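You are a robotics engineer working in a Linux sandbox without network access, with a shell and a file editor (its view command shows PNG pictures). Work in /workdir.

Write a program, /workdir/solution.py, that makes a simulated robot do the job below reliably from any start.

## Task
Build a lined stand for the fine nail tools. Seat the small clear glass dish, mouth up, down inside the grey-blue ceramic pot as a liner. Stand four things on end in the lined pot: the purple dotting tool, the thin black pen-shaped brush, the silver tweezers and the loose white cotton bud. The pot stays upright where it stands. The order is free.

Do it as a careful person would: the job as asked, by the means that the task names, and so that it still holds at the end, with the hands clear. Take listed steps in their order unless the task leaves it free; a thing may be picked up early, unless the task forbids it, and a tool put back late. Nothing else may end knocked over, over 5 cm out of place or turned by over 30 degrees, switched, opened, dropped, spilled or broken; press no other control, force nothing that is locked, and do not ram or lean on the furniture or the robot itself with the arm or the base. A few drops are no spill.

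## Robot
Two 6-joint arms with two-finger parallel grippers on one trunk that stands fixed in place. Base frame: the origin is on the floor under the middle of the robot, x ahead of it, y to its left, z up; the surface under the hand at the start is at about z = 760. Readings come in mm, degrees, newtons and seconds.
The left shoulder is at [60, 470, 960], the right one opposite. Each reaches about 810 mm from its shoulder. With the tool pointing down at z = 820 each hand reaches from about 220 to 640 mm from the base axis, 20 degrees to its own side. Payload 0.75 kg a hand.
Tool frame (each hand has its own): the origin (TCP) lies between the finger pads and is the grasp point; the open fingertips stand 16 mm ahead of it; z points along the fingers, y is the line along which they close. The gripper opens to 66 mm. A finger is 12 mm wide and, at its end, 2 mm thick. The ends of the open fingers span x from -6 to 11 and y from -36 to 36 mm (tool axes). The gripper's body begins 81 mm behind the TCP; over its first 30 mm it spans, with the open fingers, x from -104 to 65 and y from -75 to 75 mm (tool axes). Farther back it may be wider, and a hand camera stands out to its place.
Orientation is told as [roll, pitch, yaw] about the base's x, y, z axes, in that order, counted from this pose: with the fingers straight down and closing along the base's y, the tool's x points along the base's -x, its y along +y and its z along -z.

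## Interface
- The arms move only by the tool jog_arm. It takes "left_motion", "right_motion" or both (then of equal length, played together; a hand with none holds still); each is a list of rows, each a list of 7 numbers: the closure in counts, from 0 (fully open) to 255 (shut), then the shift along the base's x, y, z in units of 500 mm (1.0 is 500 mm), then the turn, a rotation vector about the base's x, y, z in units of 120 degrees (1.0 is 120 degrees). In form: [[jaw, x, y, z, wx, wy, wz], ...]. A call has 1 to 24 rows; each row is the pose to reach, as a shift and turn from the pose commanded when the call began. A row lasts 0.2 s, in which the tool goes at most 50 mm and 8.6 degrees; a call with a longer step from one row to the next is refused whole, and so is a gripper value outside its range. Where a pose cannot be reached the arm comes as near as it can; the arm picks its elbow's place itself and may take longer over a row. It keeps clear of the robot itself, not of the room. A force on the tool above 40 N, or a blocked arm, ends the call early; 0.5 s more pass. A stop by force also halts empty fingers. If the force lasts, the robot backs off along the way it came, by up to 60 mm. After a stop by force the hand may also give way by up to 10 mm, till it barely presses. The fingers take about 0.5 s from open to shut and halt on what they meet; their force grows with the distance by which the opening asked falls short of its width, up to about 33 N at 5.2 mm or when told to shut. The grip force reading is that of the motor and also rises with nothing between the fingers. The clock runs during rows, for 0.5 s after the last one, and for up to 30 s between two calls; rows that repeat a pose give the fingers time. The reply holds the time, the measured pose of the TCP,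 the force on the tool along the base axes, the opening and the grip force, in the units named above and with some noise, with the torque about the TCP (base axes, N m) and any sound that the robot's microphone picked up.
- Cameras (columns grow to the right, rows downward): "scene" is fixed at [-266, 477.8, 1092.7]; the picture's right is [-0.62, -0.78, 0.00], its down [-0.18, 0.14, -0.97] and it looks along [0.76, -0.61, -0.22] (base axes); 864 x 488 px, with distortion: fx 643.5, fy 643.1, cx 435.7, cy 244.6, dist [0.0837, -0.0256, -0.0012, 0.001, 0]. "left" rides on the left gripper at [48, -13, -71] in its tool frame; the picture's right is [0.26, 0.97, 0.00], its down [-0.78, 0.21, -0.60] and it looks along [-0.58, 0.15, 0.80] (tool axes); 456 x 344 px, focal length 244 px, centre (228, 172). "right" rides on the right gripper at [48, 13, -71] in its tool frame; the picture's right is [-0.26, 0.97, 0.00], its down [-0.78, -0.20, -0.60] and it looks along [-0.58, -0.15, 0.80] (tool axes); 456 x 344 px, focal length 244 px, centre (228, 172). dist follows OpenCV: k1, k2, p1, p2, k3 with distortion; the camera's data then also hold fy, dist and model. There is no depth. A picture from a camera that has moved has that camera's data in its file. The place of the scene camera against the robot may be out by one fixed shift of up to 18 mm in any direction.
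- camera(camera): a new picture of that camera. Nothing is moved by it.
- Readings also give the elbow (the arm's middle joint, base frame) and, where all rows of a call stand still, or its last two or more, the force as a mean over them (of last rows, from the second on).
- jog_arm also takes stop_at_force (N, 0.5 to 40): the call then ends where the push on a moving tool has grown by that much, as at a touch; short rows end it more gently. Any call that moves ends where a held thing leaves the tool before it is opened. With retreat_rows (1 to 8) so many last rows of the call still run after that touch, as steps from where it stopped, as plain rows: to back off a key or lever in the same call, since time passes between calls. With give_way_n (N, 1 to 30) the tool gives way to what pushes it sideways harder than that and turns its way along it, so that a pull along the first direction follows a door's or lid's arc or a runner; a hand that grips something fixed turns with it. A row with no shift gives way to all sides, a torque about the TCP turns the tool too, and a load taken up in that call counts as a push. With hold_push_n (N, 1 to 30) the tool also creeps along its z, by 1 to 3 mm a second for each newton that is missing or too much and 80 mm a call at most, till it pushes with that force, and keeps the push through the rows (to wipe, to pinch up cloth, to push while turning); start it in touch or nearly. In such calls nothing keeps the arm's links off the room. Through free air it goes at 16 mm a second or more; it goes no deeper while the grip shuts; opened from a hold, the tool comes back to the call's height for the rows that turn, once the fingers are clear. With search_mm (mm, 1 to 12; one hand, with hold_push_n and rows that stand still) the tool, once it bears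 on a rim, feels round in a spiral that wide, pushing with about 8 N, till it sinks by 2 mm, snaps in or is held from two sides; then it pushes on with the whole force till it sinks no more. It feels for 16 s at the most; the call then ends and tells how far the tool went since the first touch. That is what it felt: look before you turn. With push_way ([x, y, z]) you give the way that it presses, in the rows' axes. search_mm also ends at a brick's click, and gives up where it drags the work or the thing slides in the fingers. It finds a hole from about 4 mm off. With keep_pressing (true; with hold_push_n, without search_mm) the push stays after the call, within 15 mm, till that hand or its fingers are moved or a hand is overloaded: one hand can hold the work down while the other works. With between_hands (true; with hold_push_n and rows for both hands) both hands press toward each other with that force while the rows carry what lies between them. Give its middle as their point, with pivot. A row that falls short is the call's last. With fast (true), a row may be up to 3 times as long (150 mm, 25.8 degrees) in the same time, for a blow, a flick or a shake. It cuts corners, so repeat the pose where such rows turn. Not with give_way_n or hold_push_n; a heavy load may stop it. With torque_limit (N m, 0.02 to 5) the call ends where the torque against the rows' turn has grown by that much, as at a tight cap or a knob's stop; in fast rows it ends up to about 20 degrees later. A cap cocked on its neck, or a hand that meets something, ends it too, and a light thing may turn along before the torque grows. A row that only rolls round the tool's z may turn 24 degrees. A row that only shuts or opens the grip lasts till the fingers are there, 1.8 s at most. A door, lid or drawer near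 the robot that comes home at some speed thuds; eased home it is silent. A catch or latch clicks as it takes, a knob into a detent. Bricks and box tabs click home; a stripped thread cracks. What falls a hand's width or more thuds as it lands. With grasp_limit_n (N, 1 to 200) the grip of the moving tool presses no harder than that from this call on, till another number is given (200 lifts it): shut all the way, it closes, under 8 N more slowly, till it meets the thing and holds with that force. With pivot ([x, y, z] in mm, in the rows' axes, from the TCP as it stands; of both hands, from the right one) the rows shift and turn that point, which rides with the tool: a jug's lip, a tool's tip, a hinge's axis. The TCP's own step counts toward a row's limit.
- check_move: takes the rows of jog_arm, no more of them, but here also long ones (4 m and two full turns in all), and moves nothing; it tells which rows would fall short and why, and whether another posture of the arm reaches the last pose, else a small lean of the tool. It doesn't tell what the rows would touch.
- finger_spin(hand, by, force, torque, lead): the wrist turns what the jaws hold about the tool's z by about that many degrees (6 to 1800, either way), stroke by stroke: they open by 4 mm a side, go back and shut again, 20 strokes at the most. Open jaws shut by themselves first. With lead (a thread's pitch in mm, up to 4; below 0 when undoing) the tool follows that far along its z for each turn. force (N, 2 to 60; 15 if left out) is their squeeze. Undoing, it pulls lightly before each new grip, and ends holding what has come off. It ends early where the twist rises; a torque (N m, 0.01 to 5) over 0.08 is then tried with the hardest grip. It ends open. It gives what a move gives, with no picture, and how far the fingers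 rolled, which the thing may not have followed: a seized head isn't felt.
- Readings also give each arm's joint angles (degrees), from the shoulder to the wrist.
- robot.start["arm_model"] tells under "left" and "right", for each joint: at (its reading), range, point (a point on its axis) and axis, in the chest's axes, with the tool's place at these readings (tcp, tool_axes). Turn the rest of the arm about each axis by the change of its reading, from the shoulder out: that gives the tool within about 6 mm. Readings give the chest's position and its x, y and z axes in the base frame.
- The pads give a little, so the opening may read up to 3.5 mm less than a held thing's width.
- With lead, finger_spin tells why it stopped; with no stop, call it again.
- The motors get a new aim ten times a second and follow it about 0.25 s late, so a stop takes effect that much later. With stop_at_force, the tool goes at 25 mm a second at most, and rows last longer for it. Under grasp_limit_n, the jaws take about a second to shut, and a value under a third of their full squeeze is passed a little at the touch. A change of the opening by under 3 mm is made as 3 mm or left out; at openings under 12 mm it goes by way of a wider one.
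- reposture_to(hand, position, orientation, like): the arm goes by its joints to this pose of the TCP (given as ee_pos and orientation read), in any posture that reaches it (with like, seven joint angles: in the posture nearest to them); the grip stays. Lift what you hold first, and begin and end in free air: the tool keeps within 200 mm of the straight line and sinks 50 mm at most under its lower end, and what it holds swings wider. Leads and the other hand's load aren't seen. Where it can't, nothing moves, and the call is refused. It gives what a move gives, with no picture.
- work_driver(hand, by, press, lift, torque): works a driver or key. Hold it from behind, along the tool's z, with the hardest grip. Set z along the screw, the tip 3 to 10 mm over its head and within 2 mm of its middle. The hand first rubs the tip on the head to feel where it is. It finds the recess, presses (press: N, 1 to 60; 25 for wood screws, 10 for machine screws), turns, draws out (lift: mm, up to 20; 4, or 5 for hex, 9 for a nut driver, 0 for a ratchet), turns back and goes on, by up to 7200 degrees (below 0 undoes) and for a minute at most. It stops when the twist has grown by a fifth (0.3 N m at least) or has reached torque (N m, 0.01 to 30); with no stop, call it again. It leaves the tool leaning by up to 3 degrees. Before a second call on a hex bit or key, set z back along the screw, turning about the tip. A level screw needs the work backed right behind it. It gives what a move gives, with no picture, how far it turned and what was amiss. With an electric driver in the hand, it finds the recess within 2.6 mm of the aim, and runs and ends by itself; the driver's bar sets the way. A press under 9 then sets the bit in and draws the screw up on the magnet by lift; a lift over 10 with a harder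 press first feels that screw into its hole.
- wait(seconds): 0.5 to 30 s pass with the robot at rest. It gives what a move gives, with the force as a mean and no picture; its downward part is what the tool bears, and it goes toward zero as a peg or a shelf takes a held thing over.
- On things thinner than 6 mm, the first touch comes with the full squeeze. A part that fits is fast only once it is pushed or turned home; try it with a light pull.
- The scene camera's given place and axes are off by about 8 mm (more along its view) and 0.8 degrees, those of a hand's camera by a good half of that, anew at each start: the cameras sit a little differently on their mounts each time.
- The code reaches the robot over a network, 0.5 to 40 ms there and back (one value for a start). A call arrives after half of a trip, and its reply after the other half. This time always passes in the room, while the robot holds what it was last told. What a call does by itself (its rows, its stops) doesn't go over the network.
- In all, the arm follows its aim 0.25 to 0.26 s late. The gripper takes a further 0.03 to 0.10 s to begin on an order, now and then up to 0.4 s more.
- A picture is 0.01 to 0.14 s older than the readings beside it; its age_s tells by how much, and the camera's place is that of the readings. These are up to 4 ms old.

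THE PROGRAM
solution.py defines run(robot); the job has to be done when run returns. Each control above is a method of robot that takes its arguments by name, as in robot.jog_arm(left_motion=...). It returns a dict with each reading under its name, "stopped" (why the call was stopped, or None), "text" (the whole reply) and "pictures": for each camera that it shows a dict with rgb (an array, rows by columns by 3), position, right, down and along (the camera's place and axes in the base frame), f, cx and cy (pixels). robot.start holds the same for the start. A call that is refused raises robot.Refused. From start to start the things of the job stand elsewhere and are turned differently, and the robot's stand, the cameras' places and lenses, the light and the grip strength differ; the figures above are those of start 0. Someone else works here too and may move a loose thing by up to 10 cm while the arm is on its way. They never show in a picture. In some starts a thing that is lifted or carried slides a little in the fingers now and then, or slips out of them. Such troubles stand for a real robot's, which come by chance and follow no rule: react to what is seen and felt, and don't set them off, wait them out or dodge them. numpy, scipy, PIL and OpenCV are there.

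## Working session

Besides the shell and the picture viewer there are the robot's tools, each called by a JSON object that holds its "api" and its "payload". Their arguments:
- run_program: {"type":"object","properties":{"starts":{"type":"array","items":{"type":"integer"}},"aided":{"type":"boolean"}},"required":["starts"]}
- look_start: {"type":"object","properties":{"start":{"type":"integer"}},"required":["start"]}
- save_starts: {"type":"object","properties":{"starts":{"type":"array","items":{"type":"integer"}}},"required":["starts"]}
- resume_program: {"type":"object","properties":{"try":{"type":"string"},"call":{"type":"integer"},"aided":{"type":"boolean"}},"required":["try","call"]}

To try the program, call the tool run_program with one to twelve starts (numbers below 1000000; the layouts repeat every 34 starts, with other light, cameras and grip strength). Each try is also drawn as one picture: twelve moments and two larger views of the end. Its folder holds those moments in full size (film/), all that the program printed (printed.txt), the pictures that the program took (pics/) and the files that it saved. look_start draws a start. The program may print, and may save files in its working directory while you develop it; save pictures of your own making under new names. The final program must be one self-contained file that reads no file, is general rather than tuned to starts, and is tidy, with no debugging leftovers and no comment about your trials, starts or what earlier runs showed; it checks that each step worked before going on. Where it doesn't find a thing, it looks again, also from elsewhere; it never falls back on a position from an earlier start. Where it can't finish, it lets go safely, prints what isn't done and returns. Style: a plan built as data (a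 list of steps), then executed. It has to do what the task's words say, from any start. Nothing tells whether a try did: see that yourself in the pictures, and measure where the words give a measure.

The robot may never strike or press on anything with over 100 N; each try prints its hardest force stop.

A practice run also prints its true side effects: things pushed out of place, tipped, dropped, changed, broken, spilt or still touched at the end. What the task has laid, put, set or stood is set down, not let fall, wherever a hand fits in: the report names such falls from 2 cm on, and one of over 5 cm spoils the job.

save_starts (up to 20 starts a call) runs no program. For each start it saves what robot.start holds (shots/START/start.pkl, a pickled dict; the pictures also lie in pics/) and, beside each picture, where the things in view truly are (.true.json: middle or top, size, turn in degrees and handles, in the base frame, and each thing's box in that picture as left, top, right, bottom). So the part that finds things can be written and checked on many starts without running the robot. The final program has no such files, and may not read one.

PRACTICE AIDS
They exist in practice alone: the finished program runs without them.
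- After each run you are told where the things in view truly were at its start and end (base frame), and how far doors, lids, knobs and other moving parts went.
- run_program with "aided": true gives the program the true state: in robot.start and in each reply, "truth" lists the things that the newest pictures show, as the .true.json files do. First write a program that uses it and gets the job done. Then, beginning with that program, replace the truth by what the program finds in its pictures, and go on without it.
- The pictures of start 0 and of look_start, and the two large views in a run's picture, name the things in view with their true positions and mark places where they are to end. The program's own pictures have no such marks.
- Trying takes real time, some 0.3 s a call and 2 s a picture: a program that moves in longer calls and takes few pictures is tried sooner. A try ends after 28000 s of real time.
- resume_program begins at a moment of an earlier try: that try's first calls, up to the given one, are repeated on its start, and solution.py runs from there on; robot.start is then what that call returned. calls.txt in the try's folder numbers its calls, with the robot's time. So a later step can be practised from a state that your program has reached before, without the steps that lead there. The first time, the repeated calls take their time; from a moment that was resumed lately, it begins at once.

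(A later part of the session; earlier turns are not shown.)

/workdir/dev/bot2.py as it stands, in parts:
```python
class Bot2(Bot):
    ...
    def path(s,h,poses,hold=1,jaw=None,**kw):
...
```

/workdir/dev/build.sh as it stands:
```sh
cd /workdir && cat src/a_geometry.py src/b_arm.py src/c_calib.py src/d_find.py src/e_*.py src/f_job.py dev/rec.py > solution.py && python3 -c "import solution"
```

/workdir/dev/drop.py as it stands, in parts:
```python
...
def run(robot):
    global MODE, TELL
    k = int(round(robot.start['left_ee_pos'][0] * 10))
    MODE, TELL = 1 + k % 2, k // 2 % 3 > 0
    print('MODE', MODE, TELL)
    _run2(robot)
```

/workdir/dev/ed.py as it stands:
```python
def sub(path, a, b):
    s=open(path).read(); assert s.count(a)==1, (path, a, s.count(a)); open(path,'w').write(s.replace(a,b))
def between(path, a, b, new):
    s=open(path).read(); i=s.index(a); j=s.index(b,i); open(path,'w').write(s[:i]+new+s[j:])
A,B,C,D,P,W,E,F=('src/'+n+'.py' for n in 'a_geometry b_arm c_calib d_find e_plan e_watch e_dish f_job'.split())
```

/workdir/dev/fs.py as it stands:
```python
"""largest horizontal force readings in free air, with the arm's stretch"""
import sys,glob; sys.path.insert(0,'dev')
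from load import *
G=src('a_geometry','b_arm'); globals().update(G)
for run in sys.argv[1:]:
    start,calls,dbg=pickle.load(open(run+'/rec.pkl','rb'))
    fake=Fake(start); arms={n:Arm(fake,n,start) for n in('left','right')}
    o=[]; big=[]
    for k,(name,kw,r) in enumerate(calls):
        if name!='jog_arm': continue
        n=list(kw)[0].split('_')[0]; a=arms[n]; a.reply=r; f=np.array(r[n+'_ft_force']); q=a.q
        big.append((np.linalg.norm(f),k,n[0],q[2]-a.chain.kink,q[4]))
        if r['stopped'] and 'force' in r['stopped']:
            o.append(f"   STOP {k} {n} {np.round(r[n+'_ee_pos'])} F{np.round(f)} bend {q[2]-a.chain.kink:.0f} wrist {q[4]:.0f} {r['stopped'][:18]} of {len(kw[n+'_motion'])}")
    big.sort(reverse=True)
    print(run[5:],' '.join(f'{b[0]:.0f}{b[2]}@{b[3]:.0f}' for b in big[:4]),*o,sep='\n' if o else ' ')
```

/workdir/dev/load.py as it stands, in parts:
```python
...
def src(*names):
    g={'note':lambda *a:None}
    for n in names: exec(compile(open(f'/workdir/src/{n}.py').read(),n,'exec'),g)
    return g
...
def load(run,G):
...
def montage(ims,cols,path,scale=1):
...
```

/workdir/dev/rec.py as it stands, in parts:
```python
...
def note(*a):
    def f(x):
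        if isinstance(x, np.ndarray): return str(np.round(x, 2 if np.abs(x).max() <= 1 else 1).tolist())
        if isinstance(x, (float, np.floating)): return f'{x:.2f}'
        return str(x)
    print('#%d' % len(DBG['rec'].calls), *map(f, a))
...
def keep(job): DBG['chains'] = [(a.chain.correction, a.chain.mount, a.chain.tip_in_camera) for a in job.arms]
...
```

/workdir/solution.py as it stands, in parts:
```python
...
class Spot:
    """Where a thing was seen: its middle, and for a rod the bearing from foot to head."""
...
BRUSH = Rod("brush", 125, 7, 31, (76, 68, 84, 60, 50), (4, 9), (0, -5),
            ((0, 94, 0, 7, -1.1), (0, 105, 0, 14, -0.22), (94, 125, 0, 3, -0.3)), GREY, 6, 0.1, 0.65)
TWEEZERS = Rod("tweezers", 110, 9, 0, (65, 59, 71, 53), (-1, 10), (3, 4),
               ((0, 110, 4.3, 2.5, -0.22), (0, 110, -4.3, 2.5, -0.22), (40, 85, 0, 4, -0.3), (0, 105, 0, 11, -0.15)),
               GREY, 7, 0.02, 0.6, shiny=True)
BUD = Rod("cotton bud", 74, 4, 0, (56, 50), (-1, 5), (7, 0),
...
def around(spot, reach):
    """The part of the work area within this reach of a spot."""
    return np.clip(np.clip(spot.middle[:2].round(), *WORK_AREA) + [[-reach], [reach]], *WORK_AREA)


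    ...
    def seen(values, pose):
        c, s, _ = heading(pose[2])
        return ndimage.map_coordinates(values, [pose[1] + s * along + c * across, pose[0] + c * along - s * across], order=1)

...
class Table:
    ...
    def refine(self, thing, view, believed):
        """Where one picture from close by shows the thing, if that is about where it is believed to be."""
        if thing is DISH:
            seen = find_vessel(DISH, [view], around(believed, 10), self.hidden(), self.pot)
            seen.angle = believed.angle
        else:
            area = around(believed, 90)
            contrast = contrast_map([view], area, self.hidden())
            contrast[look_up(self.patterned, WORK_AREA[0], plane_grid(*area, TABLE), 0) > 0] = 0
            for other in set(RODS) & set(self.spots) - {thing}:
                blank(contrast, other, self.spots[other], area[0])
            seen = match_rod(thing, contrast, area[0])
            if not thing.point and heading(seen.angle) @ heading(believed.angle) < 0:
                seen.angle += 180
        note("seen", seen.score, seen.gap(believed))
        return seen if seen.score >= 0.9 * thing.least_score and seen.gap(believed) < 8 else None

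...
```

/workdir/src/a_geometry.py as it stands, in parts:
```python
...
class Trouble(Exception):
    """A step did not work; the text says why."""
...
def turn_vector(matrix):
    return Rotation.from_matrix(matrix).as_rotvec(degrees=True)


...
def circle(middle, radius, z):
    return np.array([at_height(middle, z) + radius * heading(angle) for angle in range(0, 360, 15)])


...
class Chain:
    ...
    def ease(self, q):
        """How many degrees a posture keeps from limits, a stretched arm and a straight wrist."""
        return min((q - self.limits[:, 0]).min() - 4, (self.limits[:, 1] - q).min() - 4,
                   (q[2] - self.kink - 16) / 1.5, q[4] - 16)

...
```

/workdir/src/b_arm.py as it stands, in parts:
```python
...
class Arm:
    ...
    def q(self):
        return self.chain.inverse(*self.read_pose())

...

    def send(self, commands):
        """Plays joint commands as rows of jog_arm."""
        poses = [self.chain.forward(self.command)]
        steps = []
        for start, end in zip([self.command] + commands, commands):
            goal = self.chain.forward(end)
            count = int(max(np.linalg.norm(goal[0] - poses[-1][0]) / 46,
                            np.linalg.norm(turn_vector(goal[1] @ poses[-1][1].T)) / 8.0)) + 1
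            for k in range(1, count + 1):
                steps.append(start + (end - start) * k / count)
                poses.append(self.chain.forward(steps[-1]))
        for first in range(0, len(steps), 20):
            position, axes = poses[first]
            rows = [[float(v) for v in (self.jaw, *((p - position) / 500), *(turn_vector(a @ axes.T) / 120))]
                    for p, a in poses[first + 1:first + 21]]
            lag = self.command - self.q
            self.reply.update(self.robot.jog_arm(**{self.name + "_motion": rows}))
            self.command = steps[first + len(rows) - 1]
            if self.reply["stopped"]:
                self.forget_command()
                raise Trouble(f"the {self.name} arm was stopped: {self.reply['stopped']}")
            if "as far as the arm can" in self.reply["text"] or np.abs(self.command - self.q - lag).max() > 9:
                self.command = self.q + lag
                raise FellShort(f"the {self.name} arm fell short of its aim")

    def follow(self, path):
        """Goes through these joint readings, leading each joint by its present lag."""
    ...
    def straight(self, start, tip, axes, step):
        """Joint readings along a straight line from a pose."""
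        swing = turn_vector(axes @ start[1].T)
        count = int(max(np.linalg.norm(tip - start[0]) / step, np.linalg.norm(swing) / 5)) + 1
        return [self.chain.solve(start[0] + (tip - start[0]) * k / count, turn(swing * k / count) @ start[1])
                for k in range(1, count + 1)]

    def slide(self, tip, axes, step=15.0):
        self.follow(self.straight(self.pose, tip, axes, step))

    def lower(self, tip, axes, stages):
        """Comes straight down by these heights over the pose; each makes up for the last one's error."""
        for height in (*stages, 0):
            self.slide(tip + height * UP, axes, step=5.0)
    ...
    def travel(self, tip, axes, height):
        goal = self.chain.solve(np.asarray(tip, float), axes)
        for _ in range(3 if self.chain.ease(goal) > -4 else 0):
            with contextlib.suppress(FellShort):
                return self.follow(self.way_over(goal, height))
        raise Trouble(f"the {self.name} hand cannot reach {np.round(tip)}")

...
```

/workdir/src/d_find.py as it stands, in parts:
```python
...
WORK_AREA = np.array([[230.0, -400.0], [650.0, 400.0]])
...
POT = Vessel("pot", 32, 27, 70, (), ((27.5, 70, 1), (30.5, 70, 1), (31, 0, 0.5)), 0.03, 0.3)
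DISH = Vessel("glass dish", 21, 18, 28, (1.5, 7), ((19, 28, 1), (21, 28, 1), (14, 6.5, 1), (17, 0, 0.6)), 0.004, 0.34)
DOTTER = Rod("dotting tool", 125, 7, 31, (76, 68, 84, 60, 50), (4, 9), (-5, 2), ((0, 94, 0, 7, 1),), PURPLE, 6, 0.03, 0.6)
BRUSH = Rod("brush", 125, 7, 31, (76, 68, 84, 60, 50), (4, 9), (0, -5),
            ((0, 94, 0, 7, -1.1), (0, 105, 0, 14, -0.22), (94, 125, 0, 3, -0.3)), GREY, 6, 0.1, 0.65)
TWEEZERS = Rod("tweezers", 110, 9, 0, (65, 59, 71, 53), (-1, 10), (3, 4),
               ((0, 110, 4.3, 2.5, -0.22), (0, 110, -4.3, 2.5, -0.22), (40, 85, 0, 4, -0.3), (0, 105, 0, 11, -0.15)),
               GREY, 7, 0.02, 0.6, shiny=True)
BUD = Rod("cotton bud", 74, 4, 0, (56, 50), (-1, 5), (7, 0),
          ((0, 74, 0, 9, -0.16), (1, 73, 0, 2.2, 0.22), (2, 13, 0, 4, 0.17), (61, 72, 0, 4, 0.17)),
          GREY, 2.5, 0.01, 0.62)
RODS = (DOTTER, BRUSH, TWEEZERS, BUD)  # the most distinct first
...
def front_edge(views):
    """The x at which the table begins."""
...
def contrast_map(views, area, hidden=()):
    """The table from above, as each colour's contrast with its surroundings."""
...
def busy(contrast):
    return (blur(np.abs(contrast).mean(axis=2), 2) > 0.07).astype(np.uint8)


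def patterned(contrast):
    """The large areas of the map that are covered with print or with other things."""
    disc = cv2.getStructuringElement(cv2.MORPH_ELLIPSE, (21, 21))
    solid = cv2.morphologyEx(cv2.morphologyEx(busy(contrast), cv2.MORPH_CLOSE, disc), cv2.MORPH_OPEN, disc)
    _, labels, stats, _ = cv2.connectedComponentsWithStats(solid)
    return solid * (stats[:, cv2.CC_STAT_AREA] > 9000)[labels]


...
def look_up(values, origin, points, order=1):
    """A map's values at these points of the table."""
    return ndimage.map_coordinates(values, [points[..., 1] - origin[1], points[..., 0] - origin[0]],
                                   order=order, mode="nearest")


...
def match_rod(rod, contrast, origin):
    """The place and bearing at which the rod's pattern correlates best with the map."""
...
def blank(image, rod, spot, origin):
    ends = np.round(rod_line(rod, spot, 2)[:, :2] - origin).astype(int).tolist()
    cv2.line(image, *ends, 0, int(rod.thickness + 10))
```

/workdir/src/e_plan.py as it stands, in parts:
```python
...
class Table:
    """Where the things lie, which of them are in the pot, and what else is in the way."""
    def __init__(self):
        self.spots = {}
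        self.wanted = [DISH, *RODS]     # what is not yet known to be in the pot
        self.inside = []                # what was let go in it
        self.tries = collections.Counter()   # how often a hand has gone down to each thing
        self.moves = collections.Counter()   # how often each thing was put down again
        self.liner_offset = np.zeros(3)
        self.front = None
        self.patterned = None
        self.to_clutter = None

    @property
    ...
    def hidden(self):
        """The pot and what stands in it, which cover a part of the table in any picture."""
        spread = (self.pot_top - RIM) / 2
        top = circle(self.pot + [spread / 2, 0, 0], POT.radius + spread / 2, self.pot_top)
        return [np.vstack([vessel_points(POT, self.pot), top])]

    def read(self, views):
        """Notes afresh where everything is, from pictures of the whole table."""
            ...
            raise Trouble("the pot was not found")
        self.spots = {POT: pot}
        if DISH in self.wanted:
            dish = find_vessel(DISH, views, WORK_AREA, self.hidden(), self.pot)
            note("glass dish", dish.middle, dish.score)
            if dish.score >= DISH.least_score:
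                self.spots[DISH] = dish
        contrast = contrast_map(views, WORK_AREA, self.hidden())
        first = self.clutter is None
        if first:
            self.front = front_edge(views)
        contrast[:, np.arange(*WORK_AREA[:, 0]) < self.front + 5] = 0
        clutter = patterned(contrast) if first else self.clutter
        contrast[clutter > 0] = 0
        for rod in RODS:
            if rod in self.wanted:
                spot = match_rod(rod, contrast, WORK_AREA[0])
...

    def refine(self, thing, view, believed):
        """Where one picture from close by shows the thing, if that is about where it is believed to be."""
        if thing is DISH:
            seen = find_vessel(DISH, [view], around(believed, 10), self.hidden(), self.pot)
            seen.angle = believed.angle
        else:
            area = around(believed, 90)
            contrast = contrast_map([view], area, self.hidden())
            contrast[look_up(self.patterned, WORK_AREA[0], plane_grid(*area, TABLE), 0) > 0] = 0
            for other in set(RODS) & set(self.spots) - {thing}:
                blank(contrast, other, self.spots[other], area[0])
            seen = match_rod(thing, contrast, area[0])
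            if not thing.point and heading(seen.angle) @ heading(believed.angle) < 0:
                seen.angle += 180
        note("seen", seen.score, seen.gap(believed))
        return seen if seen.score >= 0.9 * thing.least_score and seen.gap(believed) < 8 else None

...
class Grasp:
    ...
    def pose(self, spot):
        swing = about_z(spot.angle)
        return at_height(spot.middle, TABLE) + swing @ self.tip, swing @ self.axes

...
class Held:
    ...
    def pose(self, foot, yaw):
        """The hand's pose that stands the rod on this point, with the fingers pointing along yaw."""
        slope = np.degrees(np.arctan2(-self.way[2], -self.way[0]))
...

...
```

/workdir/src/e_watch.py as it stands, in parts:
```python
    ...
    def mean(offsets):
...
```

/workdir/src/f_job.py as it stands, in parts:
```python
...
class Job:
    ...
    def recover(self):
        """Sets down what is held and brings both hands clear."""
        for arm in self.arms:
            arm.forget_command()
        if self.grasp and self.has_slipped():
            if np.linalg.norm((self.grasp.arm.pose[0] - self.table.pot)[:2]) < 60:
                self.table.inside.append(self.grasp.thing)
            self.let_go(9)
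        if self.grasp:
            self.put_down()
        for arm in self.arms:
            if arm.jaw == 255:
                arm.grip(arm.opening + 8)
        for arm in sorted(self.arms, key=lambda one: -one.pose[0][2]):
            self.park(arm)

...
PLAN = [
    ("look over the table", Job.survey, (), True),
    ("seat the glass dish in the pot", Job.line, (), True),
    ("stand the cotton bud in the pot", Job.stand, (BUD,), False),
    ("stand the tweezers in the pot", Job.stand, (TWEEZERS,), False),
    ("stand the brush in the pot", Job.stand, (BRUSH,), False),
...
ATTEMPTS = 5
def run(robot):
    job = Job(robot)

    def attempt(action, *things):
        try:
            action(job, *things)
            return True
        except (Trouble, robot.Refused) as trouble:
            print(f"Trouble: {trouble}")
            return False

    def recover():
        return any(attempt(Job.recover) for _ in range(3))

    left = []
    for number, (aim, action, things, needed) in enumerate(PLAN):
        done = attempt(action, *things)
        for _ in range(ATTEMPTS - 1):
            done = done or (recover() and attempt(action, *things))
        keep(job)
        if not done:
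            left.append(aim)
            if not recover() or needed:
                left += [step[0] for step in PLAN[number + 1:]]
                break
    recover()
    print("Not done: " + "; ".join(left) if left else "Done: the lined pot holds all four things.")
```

```bash
cd /workdir && python3 - <<'EOF'
exec(open('dev/ed.py').read())
between(P,'''        first = self.clutter is None''','''    def refine(self''','''        if not self.mapped:
            self.front = front_edge(views)
        contrast[:, np.arange(*WORK_AREA[:, 0]) < self.front + 5] = 0
        if not self.mapped:
            self.ignored = patterned(contrast)
        contrast[self.ignored > 0] = 0
        for rod in RODS:
            if rod in self.wanted:
                spot = match_rod(rod, contrast, WORK_AREA[0])
                note(rod.name, spot.middle, spot.score)
                if spot.score >= rod.least_score * (0.85 if self.mapped else 1):
                    self.spots[rod] = spot
                    blank(contrast, rod, spot, WORK_AREA[0])
        if not self.mapped:
            self.map_clutter(busy(contrast))

    def map_clutter(self, marks):
        """Notes what else is on the table; once all of the job's things are known, the rest is ignored."""
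        for vessel in {POT, DISH} & set(self.spots):
            cv2.circle(marks, np.round(self.spots[vessel].middle[:2] - WORK_AREA[0]).astype(int).tolist(),
                       int(vessel.radius + 15), 0, -1)
        self.to_clutter = cv2.distanceTransform(1 - (marks | self.ignored), cv2.DIST_L2, 5)
        self.mapped = set(self.wanted) <= set(self.spots)
        if self.mapped:
            self.ignored |= cv2.dilate(cv2.morphologyEx(marks, cv2.MORPH_OPEN, np.ones((5, 5))), np.ones((13, 13)))

''')
sub(P,'''        self.front = None
        self.patterned = None
        self.to_clutter = None
''','''        self.mapped = False
        self.front = None                    # the x of the table's edge
        self.ignored = None                  # a map of where no rod is looked for
        self.to_clutter = None               # a map of the distance to other things
''')
sub(P,"look_up(self.patterned,","look_up(self.ignored,")
# slower elbow when nearly straight; false force stops there
sub(B,'''            count = int(max(np.linalg.norm(goal[0] - poses[-1][0]) / 46,
                            np.linalg.norm(turn_vector(goal[1] @ poses[-1][1].T)) / 8.0)) + 1
''','''            count = int(max(np.linalg.norm(goal[0] - poses[-1][0]) / 46,
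                            np.linalg.norm(turn_vector(goal[1] @ poses[-1][1].T)) / 8.0,
                            (end[2] - start[2]) / 1.2 * self.is_stretched(start))) + 1
''')
sub(B,'''                raise Trouble(f"the {self.name} arm was stopped: {self.reply['stopped']}")
''','''                by_friction = "force" in self.reply["stopped"] and self.is_stretched(self.q)
                raise (FellShort if by_friction else Trouble)(f"the {self.name} arm was stopped: {self.reply['stopped']}")
''')
sub(B,'''    def send(self, commands):
''','''    def is_stretched(self, q):
        """Whether the elbow is so straight that its friction reads as a large force when it bends."""
        return q[2] - self.chain.kink < 32

    def send(self, commands):
''')
sub(B,'''        self.follow(self.straight(self.pose, tip, axes, step))
''','''        try:
            self.follow(self.straight(self.pose, tip, axes, step))
        except FellShort:
            self.follow(self.straight(self.pose, tip, axes, step / 3))
''')
sub(B,"for _ in range(3 if self.chain.ease(goal) > -4 else 0):","for _ in range(4 if self.chain.ease(goal) > -4 else 0):")
sub(F,'''            if np.linalg.norm((self.grasp.arm.pose[0] - self.table.pot)[:2]) < 60:
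''','''            tip, axes = self.grasp.arm.pose
            if np.linalg.norm((tip + axes @ self.grasp.arm.load.mean(axis=0) - self.table.pot)[:2]) < POT.bore:
''')
between(F,"    left = []\n",'    recover()\n    print(','''    steps, left = [(step, True) for step in PLAN], []
    while steps:
        step, may_wait = steps.pop(0)
        aim, action, things, needed = step
        done = attempt(action, *things)
        for _ in range(ATTEMPTS - 1):
            done = done or (recover() and attempt(action, *things))
        keep(job)
        if done:
            continue
        if not recover() or needed:
            left += [aim] + [later[0] for later, _ in steps]
            break
        if may_wait and steps:
            steps.append((step, False))
        else:
            left.append(aim)
''')
EOF
sh dev/build.sh; cat > dev/sr.py <<'EOF'
"""replays survey and searches: scores of true finds, and of the best left-overs"""
import sys,glob,re; sys.path.insert(0,'dev')
from load import *
G=src('a_geometry','b_arm','c_calib','d_find','e_dish','e_plan'); globals().update(G)
ims=[]
for run in sys.argv[1:]:
    arms,views,dbg,calls,start=load(run,G)
    t=Table(); t.read(views[:18]); print(run[5:],t.mapped,[round(s.score,2) for s in t.spots.values()],end=' ')
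    L=open(run+'/log.txt').read().splitlines(); ks=[(int(l.split()[0][1:]),sum(' stands ' in m for m in L[:i]),any(' liner ' in m for m in L[:i])) for i,l in enumerate(L) if 'SEARCH' in l]
    k,n,lined=ks[3 if '47' in run else 0] if ks else (0,0,False)
    if '47' in run: k,n,lined=369,1,True
    vs=[v for v in views if v.k>=k][:12]
    order=[BUD,TWEEZERS,BRUSH,DOTTER]; t.inside=[DISH]*lined+order[:n]; t.wanted=[x for x in [DISH]+order if x not in t.inside]; t.read(vs)
    c=contrast_map(vs,WORK_AREA,t.hidden()); c[t.ignored>0]=0; c[:,:max(int(t.front+5-230),0)]=0
    ims.append(np.clip(128+c*300-40*t.ignored[...,None],0,255).astype(np.uint8))
    for r in RODS:
        if r in t.spots: blank(c,r,t.spots[r],WORK_AREA[0])
    print({a.name[:3]:round(s.score,2) for a,s in t.spots.items()},'left',[(round(m.score,2),np.round(m.middle[:2]).tolist()) for r in (TWEEZERS,BUD) for m in [match_rod(r,c,WORK_AREA[0])]])
montage(ims,6,'dev/m0.png',0.6)
EOF
python3 dev/sr.py runs/016_start47 runs/015_start{9,35,39,40,46}
```

```text
016_start47 True [0.55, 0.48, 0.95, 0.84, 0.84, 0.82] {'pot': 0.48, 'dot': 0.94, 'bru': 0.86, 'twe': 0.58} left [(0.33, [499.0, -155.0]), (0.53, [281.0, 124.0])]
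015_start9 True [0.56, 0.53, 0.95, 0.86, 0.82, 0.79] {'pot': 0.52, 'dot': 0.95, 'bru': 0.85, 'twe': 0.85, 'cot': 0.78} left [(0.46, [604.0, -116.0]), (0.47, [579.0, -106.0])]
015_start35 True [0.55, 0.52, 0.95, 0.84, 0.77, 0.8] {'pot': 0.56, 'gla': 0.5, 'dot': 0.94, 'bru': 0.85, 'twe': 0.79, 'cot': 0.79} left [(0.42, [575.0, -132.0]), (0.35, [310.0, -173.0])]
015_start39 True [0.56, 0.46, 0.95, 0.87, 0.66, 0.79] {'pot': 0.52, 'dot': 0.95, 'bru': 0.87, 'twe': 0.67, 'cot': 0.8} left [(0.39, [597.0, -118.0]), (0.41, [611.0, -182.0])]
015_start40 True [0.55, 0.53, 0.94, 0.84, 0.83, 0.8] {'pot': 0.54, 'gla': 0.5, 'dot': 0.94, 'bru': 0.85, 'twe': 0.82, 'cot': 0.78} left [(0.35, [630.0, -369.0]), (0.41, [578.0, -119.0])]
015_start46 True [0.51, 0.43, 0.94, 0.85, 0.77, 0.87] {'pot': 0.5, 'gla': 0.45, 'dot': 0.95, 'bru': 0.85, 'twe': 0.79, 'cot': 0.81} left [(0.39, [555.0, -101.0]), (0.3, [638.0, -163.0])]
```

View /workdir/dev/m0.png

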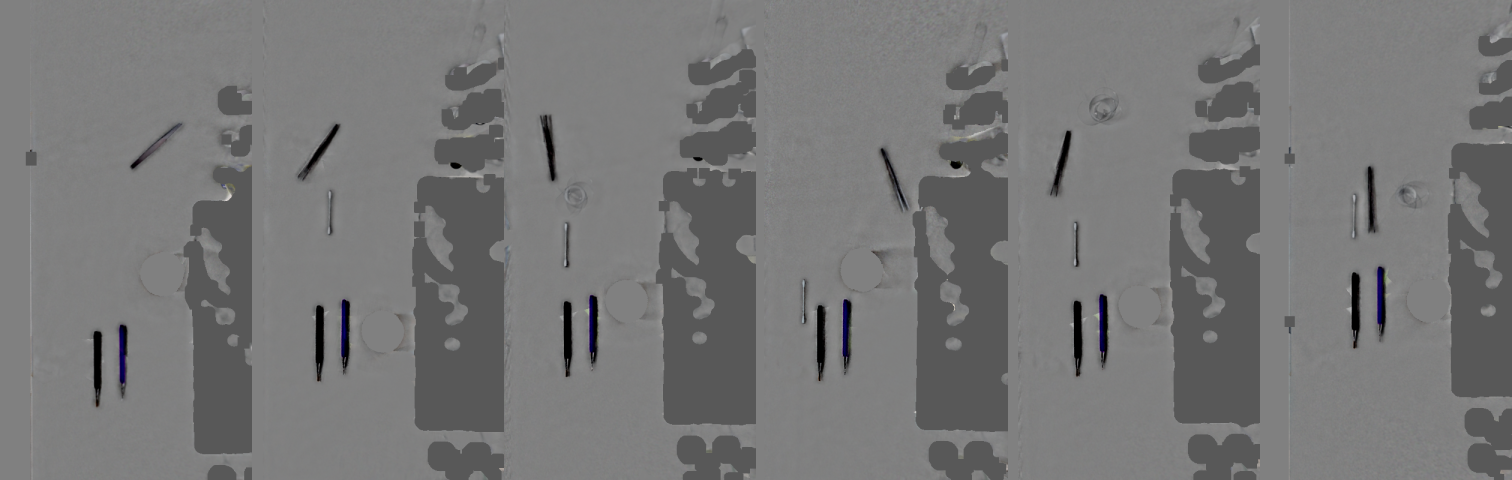

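```bash
cd /workdir && python3 - <<'EOF'
exec(open('dev/ed.py').read())
sub(P," * (0.85 if self.mapped else 1):",":")
sub(D,"GREY, 7, 0.02, 0.6, shiny=True)","GREY, 7, 0.02, 0.52, shiny=True)")
sub(D,"GREY, 6, 0.1, 0.65)","GREY, 6, 0.1, 0.6)")
sub(P,'''            seen.angle = believed.angle
        else:
            area = around(believed, 90)
''','''            seen.angle, least = believed.angle, 0.3
        else:
            area, least = around(believed, 90), 0.56
''')
sub(P,"seen.score >= 0.9 * thing.least_score and","seen.score >= least and")
s=open('dev/drop.py').read()
s=s.replace("MODE, TELL = 1 + k % 2, k // 2 % 3 > 0","MODE, TELL = 1, k % 2 > 0")
s+='''
_faked = set()
def _fake(method):
    old = getattr(Job, method)
    def new(self, *a):
        t = self.grasp.thing
        if t in (DISH, TWEEZERS) and t not in _faked:
            _faked.add(t); note('FAKE')
            self.table.spots[POT] = Spot(self.table.pot + ([-50, -40, 0] if t is DISH else [-30, 60, 0]), 0, 1)
        return old(self, *a)
    setattr(Job, method, new)
_fake('release_for_dish'); _fake('bearing_for')
'''
open('dev/drop.py','w').write(s)
EOF
sh dev/build.sh && cat dev/drop.py >> solution.py && python3 -c "import solution"
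```

```text
(no output)
```

{"api": "run_program", "payload": {"starts": [47,48,49,50], "aided": true}}

```text
start 47: the program ran to its end; ended at 1208 s after 735 calls; force stops 28, the hardest at 40 N; side effects: none; picture: runs/017_start47/film.png
truly, at the start (base frame, mm): glass dish middle [495.0, -67.0, 774.0], turned -17.0 degrees; tool pot middle [500.0, 61.0, 795.0], turned 111.0 degrees; dotting tool middle [433.0, 207.0, 764.0], turned -90.0 degrees; clean-up brush middle [390.0, 217.0, 764.0], turned -90.0 degrees; decal tweezers middle [420.0, -170.0, 765.0], turned -68.0 degrees; cotton bud middle [390.0, 60.0, 762.0], turned 0.0 degrees; tweezers arm middle [422.0, -162.0, 764.0], turned to -0.0 degrees (shut 0.0, open 4.0); polish brush cap middle [605.0, -105.0, 798.0], turned -115.0 degrees; polish brush cap middle [615.0, -165.0, 798.0], turned -101.0 degrees; polish brush cap middle [620.0, -230.0, 798.0], turned -59.0 degrees; blue stamping polish middle [605.0, -105.0, 783.0], turned -115.0 degrees; white stamping polish middle [615.0, -165.0, 783.0], turned -101.0 degrees; silver stamping polish middle [605.0, -15.0, 785.0], turned -80.0 degrees; practice nail on the grey stand middle [583.0, 265.0, 778.0], turned -78.0 degrees; gel polish bottle middle [620.0, -230.0, 783.0], turned -59.0 degrees; polish brush cap middle [675.0, -110.0, 798.0], turned -87.0 degrees
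truly, at the end (base frame, mm): tool pot middle [500.0, 61.0, 795.0], turned 111.0 degrees; dotting tool middle [517.0, 63.0, 832.0], turned 10.0 degrees; clean-up brush middle [521.0, 54.0, 833.0], turned 18.0 degrees; decal tweezers middle [525.0, 62.0, 825.0], turned 177.0 degrees; cotton bud middle [518.0, 56.0, 809.0], turned -45.0 degrees; polish brush cap middle [620.0, -230.0, 798.0], turned -59.0 degrees
truly, parts that move: tweezers arm turns from 0 (shut) to 4 (open) degrees: -0 at the start, -0 to 4.2 on the way, 0.1 at the end; jelly stamper head slides from 0 (shut) to 4 (open) mm: -0 at the start, -0 to -0 on the way, -0 at the end; sticky roll turns from 0 (shut) to 360 (open) degrees: -0 at the start, -0 to -0 on the way, -0 at the end
MODE 1 True
eadings are from after the stop); the commanded pose is now the measured one
Trouble: the right hand cannot reach [333. -25. 809.]
Trouble: the right hand cannot reach [333. -25. 809.]
Trouble: the right hand cannot reach [333. -25. 809.]
Trouble: the right hand cannot reach [333. -25. 809.]
Trouble: the right hand cannot reach [333. -25. 809.]
Trouble: the right hand cannot reach [333. -25. 809.]
Trouble: the left arm was stopped: the held thing left the tool
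Trouble: the right arm was stopped: the held thing left the tool
Trouble: the left arm was stopped: the held thing left the tool
Trouble: the left arm was stopped: the held thing left the tool
Done: the lined pot holds all four things.

start 48: the program ran to its end; ended at 1060 s after 656 calls; force stops 1, the hardest at 40 N; side effects: none; picture: runs/017_start48/film.png
truly, at the start (base frame, mm): glass dish middle [380.0, -1.0, 774.0], turned 95.0 degrees; tool pot middle [445.0, 109.0, 795.0], turned -162.0 degrees; dotting tool middle [383.0, 157.0, 764.0], turned -90.0 degrees; clean-up brush middle [340.0, 168.0, 764.0], turned -90.0 degrees; decal tweezers middle [382.0, -157.0, 765.0], turned 150.0 degrees; cotton bud middle [340.0, 10.0, 762.0], turned 0.0 degrees; practice nail on the grey stand middle [533.0, 215.0, 778.0], turned -78.0 degrees; practice nail on the white stand middle [540.0, 270.0, 778.0], turned -95.0 degrees; tweezers arm middle [385.0, -165.0, 764.0], turned to -0.0 degrees (shut 0.0, open 4.0); practice nail on the black stand middle [600.0, 275.0, 778.0], turned -104.0 degrees; practice nail on the pink stand middle [550.0, 355.0, 777.0], turned -86.0 degrees; jelly stamper head middle [670.0, 265.0, 813.0], slid to -0.0 (shut 0.0, open 4.0); polish brush cap middle [641.0, 86.0, 770.0], turned 32.0 degrees; penguin stamping plate middle [639.0, 112.0, 762.0], turned 127.0 degrees; practice nail on the green stand middle [610.0, 355.0, 777.0], turned -77.0 degrees; jelly stamper middle [670.0, 265.0, 784.0], turned -90.0 degrees
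truly, at the end (base frame, mm): tool pot middle [445.0, 109.0, 795.0], turned -162.0 degrees; dotting tool middle [459.0, 102.0, 829.0], turned -72.0 degrees; clean-up brush middle [465.0, 96.0, 831.0], turned -64.0 degrees; decal tweezers middle [459.0, 112.0, 821.0], turned -19.0 degrees; practice nail on the yellow stand middle [555.0, 415.0, 777.0], turned -68.0 degrees; practice nail on the pink stand middle [550.0, 355.0, 777.0], turned -86.0 degrees; polish brush cap middle [570.0, -280.0, 798.0], turned -59.0 degrees; practice nail on the white stand middle [540.0, 270.0, 778.0], turned -95.0 degrees; polish brush cap middle [565.0, -215.0, 798.0], turned -101.0 degrees; gel polish bottle middle [570.0, -280.0, 783.0], turned -59.0 degrees; practice nail on the grey stand middle [533.0, 215.0, 778.0], turned -78.0 degrees; tweezers arm middle [458.0, 109.0, 813.0], turned to -0.0 degrees (shut 0.0, open 4.0); practice nail on the green stand middle [610.0, 355.0, 777.0], turned -77.0 degrees; practice nail on the purple stand middle [622.0, 418.0, 777.0], turned -98.0 degrees; white stamping polish middle [565.0, -215.0, 783.0], turned -101.0 degrees; practice nail on the black stand middle [600.0, 275.0, 778.0], turned -104.0 degrees
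truly, parts that move: tweezers arm turns from 0 (shut) to 4 (open) degrees: -0 at the start, -0 to 4.2 on the way, -0 at the end; jelly stamper head slides from 0 (shut) to 4 (open) mm: -0 at the start, -0 to -0 on the way, -0 at the end
MODE 1 True
Trouble: the left arm was stopped: the held thing left the tool
Trouble: the left arm was stopped: the held thing left the tool
Trouble: the right arm was stopped: the held thing left the tool
Trouble: the right arm was stopped: stopped in row 1 (right hand): the force on the tool passed its limit at 40 N (the readings are from after the stop); the commanded pose is now the measured one
Trouble: the left arm was stopped: the held thing left the tool
Trouble: the left arm was stopped: the held thing left the tool
Done: the lined pot holds all four things.

start 49: the program ran to its end; ended at 1699 s after 1067 calls; force stops 0; side effects: none; picture: runs/017_start49/film.png
truly, at the start (base frame, mm): glass dish middle [397.0, 20.0, 774.0], turned -127.0 degrees; tool pot middle [457.0, 131.0, 795.0], turned 37.0 degrees; dotting tool middle [383.0, 157.0, 764.0], turned -90.0 degrees; clean-up brush middle [340.0, 167.0, 764.0], turned -90.0 degrees; decal tweezers middle [451.0, -157.0, 765.0], turned -38.0 degrees; cotton bud middle [340.0, 10.0, 762.0], turned 0.0 degrees; tweezers arm middle [450.0, -149.0, 764.0], turned to -0.0 degrees (shut 0.0, open 4.0); polish brush cap middle [555.0, -155.0, 798.0], turned -115.0 degrees; polish brush cap middle [565.0, -215.0, 798.0], turned -101.0 degrees; silver stamping polish middle [555.0, -65.0, 785.0], turned -80.0 degrees; practice nail on the grey stand middle [533.0, 215.0, 778.0], turned -78.0 degrees; blue stamping polish middle [555.0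, -155.0, 783.0], turned -115.0 degrees; practice nail on the white stand middle [540.0, 270.0, 778.0], turned -95.0 degrees; white stamping polish middle [565.0, -215.0, 783.0], turned -101.0 degrees; polish brush cap middle [570.0, -280.0, 798.0], turned -59.0 degrees; polish brush cap middle [625.0, -160.0, 798.0], turned -87.0 degrees
truly, at the end (base frame, mm): glass dish middle [457.0, 135.0, 780.0], turned -125.0 degrees; tool pot middle [457.0, 131.0, 795.0], turned 37.0 degrees; dotting tool middle [478.0, 137.0, 829.0], turned -3.0 degrees; clean-up brush middle [479.0, 126.0, 829.0], turned -2.0 degrees; decal tweezers middle [340.0, 2.0, 766.0], turned -179.0 degrees; cotton bud middle [475.0, 134.0, 808.0], turned -76.0 degrees; polish brush cap middle [570.0, -280.0, 798.0], turned -59.0 degrees; practice nail on the yellow stand middle [555.0, 415.0, 777.0], turned -68.0 degrees; practice nail on the pink stand middle [550.0, 355.0, 777.0], turned -86.0 degrees; gel polish bottle middle [570.0, -280.0, 783.0], turned -59.0 degrees; polish brush cap middle [565.0, -215.0, 798.0], turned -101.0 degrees; practice nail on the white stand middle [540.0, 270.0, 778.0], turned -95.0 degrees; polish brush cap middle [555.0, -155.0, 798.0], turned -115.0 degrees; practice nail on the green stand middle [610.0, 355.0, 777.0], turned -77.0 degrees; practice nail on the purple stand middle [622.0, 418.0, 777.0], turned -98.0 degrees; practice nail on the black stand middle [600.0, 275.0, 778.0], turned -104.0 degrees
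truly, parts that move: tweezers arm turns from 0 (shut) to 4 (open) degrees: -0 at the start, -0 to 4.2 on the way, -0 at the end; jelly stamper head slides from 0 (shut) to 4 (open) mm: -0 at the start, -0 to -0 on the way, -0 at the end; dispenser lid turns from 0 (shut) to 125 (open) degrees: 0 at the start, 0 to 0 on the way, 0 at the end; mixer power key slides from 0 (shut) to 2 (open) mm: -0 at the start, -0 to -0 on the way, -0 at the end; sticky roll turns from 0 (shut) to 360 (open) degrees: -0 at the start, -0 to -0 on the way, -0 at the end
MODE 1 True
the left arm was stopped: the held thing left the tool
Trouble: the left arm was stopped: the held thing left the tool
Trouble: the right arm was stopped: the held thing left the tool
Trouble: the tweezers was not found
Trouble: the tweezers was not found
Trouble: the tweezers was not found
Trouble: the tweezers was not found
Trouble: the left arm was stopped: the held thing left the tool
Trouble: the left arm was stopped: the held thing left the tool
Trouble: the tweezers was not found
Trouble: the tweezers was not found
Trouble: the tweezers was not found
Trouble: the tweezers was not found
Trouble: the tweezers cannot be brought upright over the pot
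Not done: stand the tweezers in the pot

start 50: the program ran to its end; ended at 1095 s after 683 calls; force stops 2, the hardest at 40 N; side effects: none; picture: runs/017_start50/film.png
truly, at the start (base frame, mm): glass dish middle [460.0, -57.0, 774.0], turned 150.0 degrees; tool pot middle [502.0, 63.0, 795.0], turned -127.0 degrees; dotting tool middle [433.0, 107.0, 764.0], turned -90.0 degrees; clean-up brush middle [390.0, 117.0, 764.0], turned -90.0 degrees; decal tweezers middle [333.0, -118.0, 765.0], turned -63.0 degrees; cotton bud middle [390.0, -40.0, 762.0], turned 0.0 degrees; tweezers arm middle [335.0, -110.0, 764.0], turned to -0.0 degrees (shut 0.0, open 4.0); polish brush cap middle [605.0, -205.0, 798.0], turned -115.0 degrees; silver stamping polish middle [605.0, -115.0, 785.0], turned -80.0 degrees; polish brush cap middle [615.0, -265.0, 798.0], turned -101.0 degrees; blue stamping polish middle [605.0, -205.0, 783.0], turned -115.0 degrees; practice nail on the grey stand middle [583.0, 165.0, 778.0], turned -78.0 degrees; practice nail on the white stand middle [590.0, 220.0, 778.0], turned -95.0 degrees; white stamping polish middle [615.0, -265.0, 783.0], turned -101.0 degrees; polish brush cap middle [620.0, -330.0, 798.0], turned -59.0 degrees; polish brush cap middle [675.0, -210.0, 798.0], turned -87.0 degrees
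truly, at the end (base frame, mm): tool pot middle [502.0, 63.0, 795.0], turned -128.0 degrees; dotting tool middle [519.0, 61.0, 831.0], turned 72.0 degrees; clean-up brush middle [524.0, 53.0, 833.0], turned 18.0 degrees; polish brush cap middle [620.0, -330.0, 798.0], turned -59.0 degrees; practice nail on the yellow stand middle [605.0, 365.0, 777.0], turned -68.0 degrees; polish brush cap middle [615.0, -265.0, 798.0], turned -101.0 degrees; practice nail on the pink stand middle [600.0, 305.0, 777.0], turned -86.0 degrees; gel polish bottle middle [620.0, -330.0, 783.0], turned -59.0 degrees; polish brush cap middle [605.0, -205.0, 798.0], turned -115.0 degrees; white stamping polish middle [615.0, -265.0, 783.0], turned -101.0 degrees; practice nail on the white stand middle [590.0, 220.0, 778.0], turned -95.0 degrees
truly, parts that move: tweezers arm turns from 0 (shut) to 4 (open) degrees: -0 at the start, -0 to 4.2 on the way, -0 at the end; jelly stamper head slides from 0 (shut) to 4 (open) mm: -0 at the start, -0 to -0 on the way, -0 at the end; sticky roll turns from 0 (shut) to 360 (open) degrees: -0 at the start, -0 to -0 on the way, -0 at the end; dispenser lid turns from 0 (shut) to 125 (open) degrees: 0 at the start, 0 to 0 on the way, 0 at the end
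MODE 1 True
Trouble: the left arm was stopped: the held thing left the tool
Trouble: the left arm was stopped: the held thing left the tool
Trouble: the right arm was stopped: the held thing left the tool
Trouble: the left arm was stopped: the held thing left the tool
Trouble: the left arm was stopped: the held thing left the tool
Done: the lined pot holds all four things.
```

```bash
cd /workdir && python3 dev/fs.py runs/017_start{47,48,50} | cut -c1-120 | awk 'NR<16 || NR>26'; grep -n -m12 -B3 "Trouble: the right" runs/017_start47/log.txt | cut -c1-110 | head -40
```

```text
017_start47
38r@19 37r@20 37r@23 36r@21
   STOP 155 right [502.  67. 878.] F[ -8. -12.  -1.] bend 22 wrist 55 stopped in row 6 ( of 8
   STOP 156 right [497.  68. 881.] F[-23. -29.  -3.] bend 23 wrist 55 stopped in row 8 ( of 11
   STOP 158 right [487.  65. 891.] F[-18. -23.  -4.] bend 21 wrist 60 stopped in row 8 ( of 20
   STOP 159 right [484.  62. 896.] F[12. 17.  3.] bend 19 wrist 63 stopped in row 7 ( of 20
   STOP 160 right [471.  58. 895.] F[-6. -7. -0.] bend 20 wrist 66 stopped in row 10  of 20
   STOP 161 right [463.  55. 892.] F[2. 4. 1.] bend 19 wrist 69 stopped in row 8 ( of 20
   STOP 162 right [459.  51. 895.] F[-2. -2.  1.] bend 18 wrist 72 stopped in row 7 ( of 20
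   STOP 163 right [454.  48. 883.] F[4. 3. 1.] bend 18 wrist 73 stopped in row 7 ( of 20
   STOP 164 right [442.  44. 893.] F[-14. -20.  -1.] bend 18 wrist 77 stopped in row 10  of 20
   STOP 165 right [437.  40. 886.] F[-19. -29.  -4.] bend 19 wrist 78 stopped in row 7 ( of 20
   STOP 166 right [433.  36. 883.] F[-20. -28.  -4.] bend 19 wrist 79 stopped in row 7 ( of 20
   STOP 167 right [427.  32. 883.] F[-18. -26.  -4.] bend 19 wrist 81 stopped in row 8 ( of 20
   STOP 168 right [422.  30. 884.] F[-14. -22.  -2.] bend 19 wrist 83 stopped in row 7 ( of 20
   STOP 180 right [382.   6. 882.] F[10. 18.  3.] bend 21 wrist 93 stopped in row 6 ( of 20
   STOP 181 right [381.   5. 891.] F[ -8. -14.  -1.] bend 21 wrist 95 stopped in row 8 ( of 20
   STOP 182 right [378.   0. 878.] F[-16. -27.  -5.] bend 25 wrist 93 stopped in row 6 ( of 20
   STOP 183 right [377.  -1. 882.] F[-15. -26.  -5.] bend 23 wrist 94 stopped in row 7 ( of 20
017_start48
33l@28 33l@39 32l@16 32l@31
   STOP 399 right [ 365. -152.  776.] F[ 1.  0. -0.] bend 89 wrist 47 stopped in row 1 ( of 3
017_start50
35l@27 35l@30 35r@27 35l@34
   STOP 184 left [442. -59. 895.] F[-23.  27.  -4.] bend 27 wrist 66 stopped in row 7 ( of 20
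   STOP 185 left [440. -51. 883.] F[-22.  27.  -3.] bend 30 wrist 66 stopped in row 7 ( of 20
11-#72 down [0.3, 0.1, 1.1] [5.0, 5.4, 4.5]
12-#73 gripped 3.50 32.80 [-0.27, -0.79, 0.54] [-13.0, -14.7, 4.5]
13-#77 DROP glass dish
14:Trouble: the right arm was stopped: the held thing left the tool
--
29-#147 pot [51.1, 40.1, 0.0] 0.51
30-#153 pot [-1.2, 0.4, 0.0] 0.44
31-#155 pinch [0, 0, -1, 0] 0.47 0.37
32:Trouble: the right arm was stopped: stopped in row 8 (right hand): the force on the tool passed its limit a
33-#157 put down [350.0, -25.0, 774.0] 0
34:Trouble: the right hand cannot reach [333. -25. 809.]
35-#162 put down [350.0, -25.0, 774.0] 0
36:Trouble: the right hand cannot reach [333. -25. 809.]
37-#166 put down [350.0, -25.0, 774.0] 0
38:Trouble: the right hand cannot reach [333. -25. 809.]
39-#170 put down [350.0, -25.0, 774.0] 0
40:Trouble: the right hand cannot reach [333. -25. 809.]
41-#174 put down [350.0, -25.0, 774.0] 0
42:Trouble: the right hand cannot reach [333. -25. 809.]
43-#178 put down [350.0, -25.0, 774.0] 0
44:Trouble: the right hand cannot reach [333. -25. 809.]
--
86-#394 down [0.69, -0.64, 0.1] [-0.9, 2.1, 5.2]
87-#395 gripped 1.00 33.10 [0.28, -0.85, 0.05] [7.1, 5.3, 6.8]
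88-#399 DROP tweezers
89:Trouble: the right arm was stopped: the held thing left the tool
```

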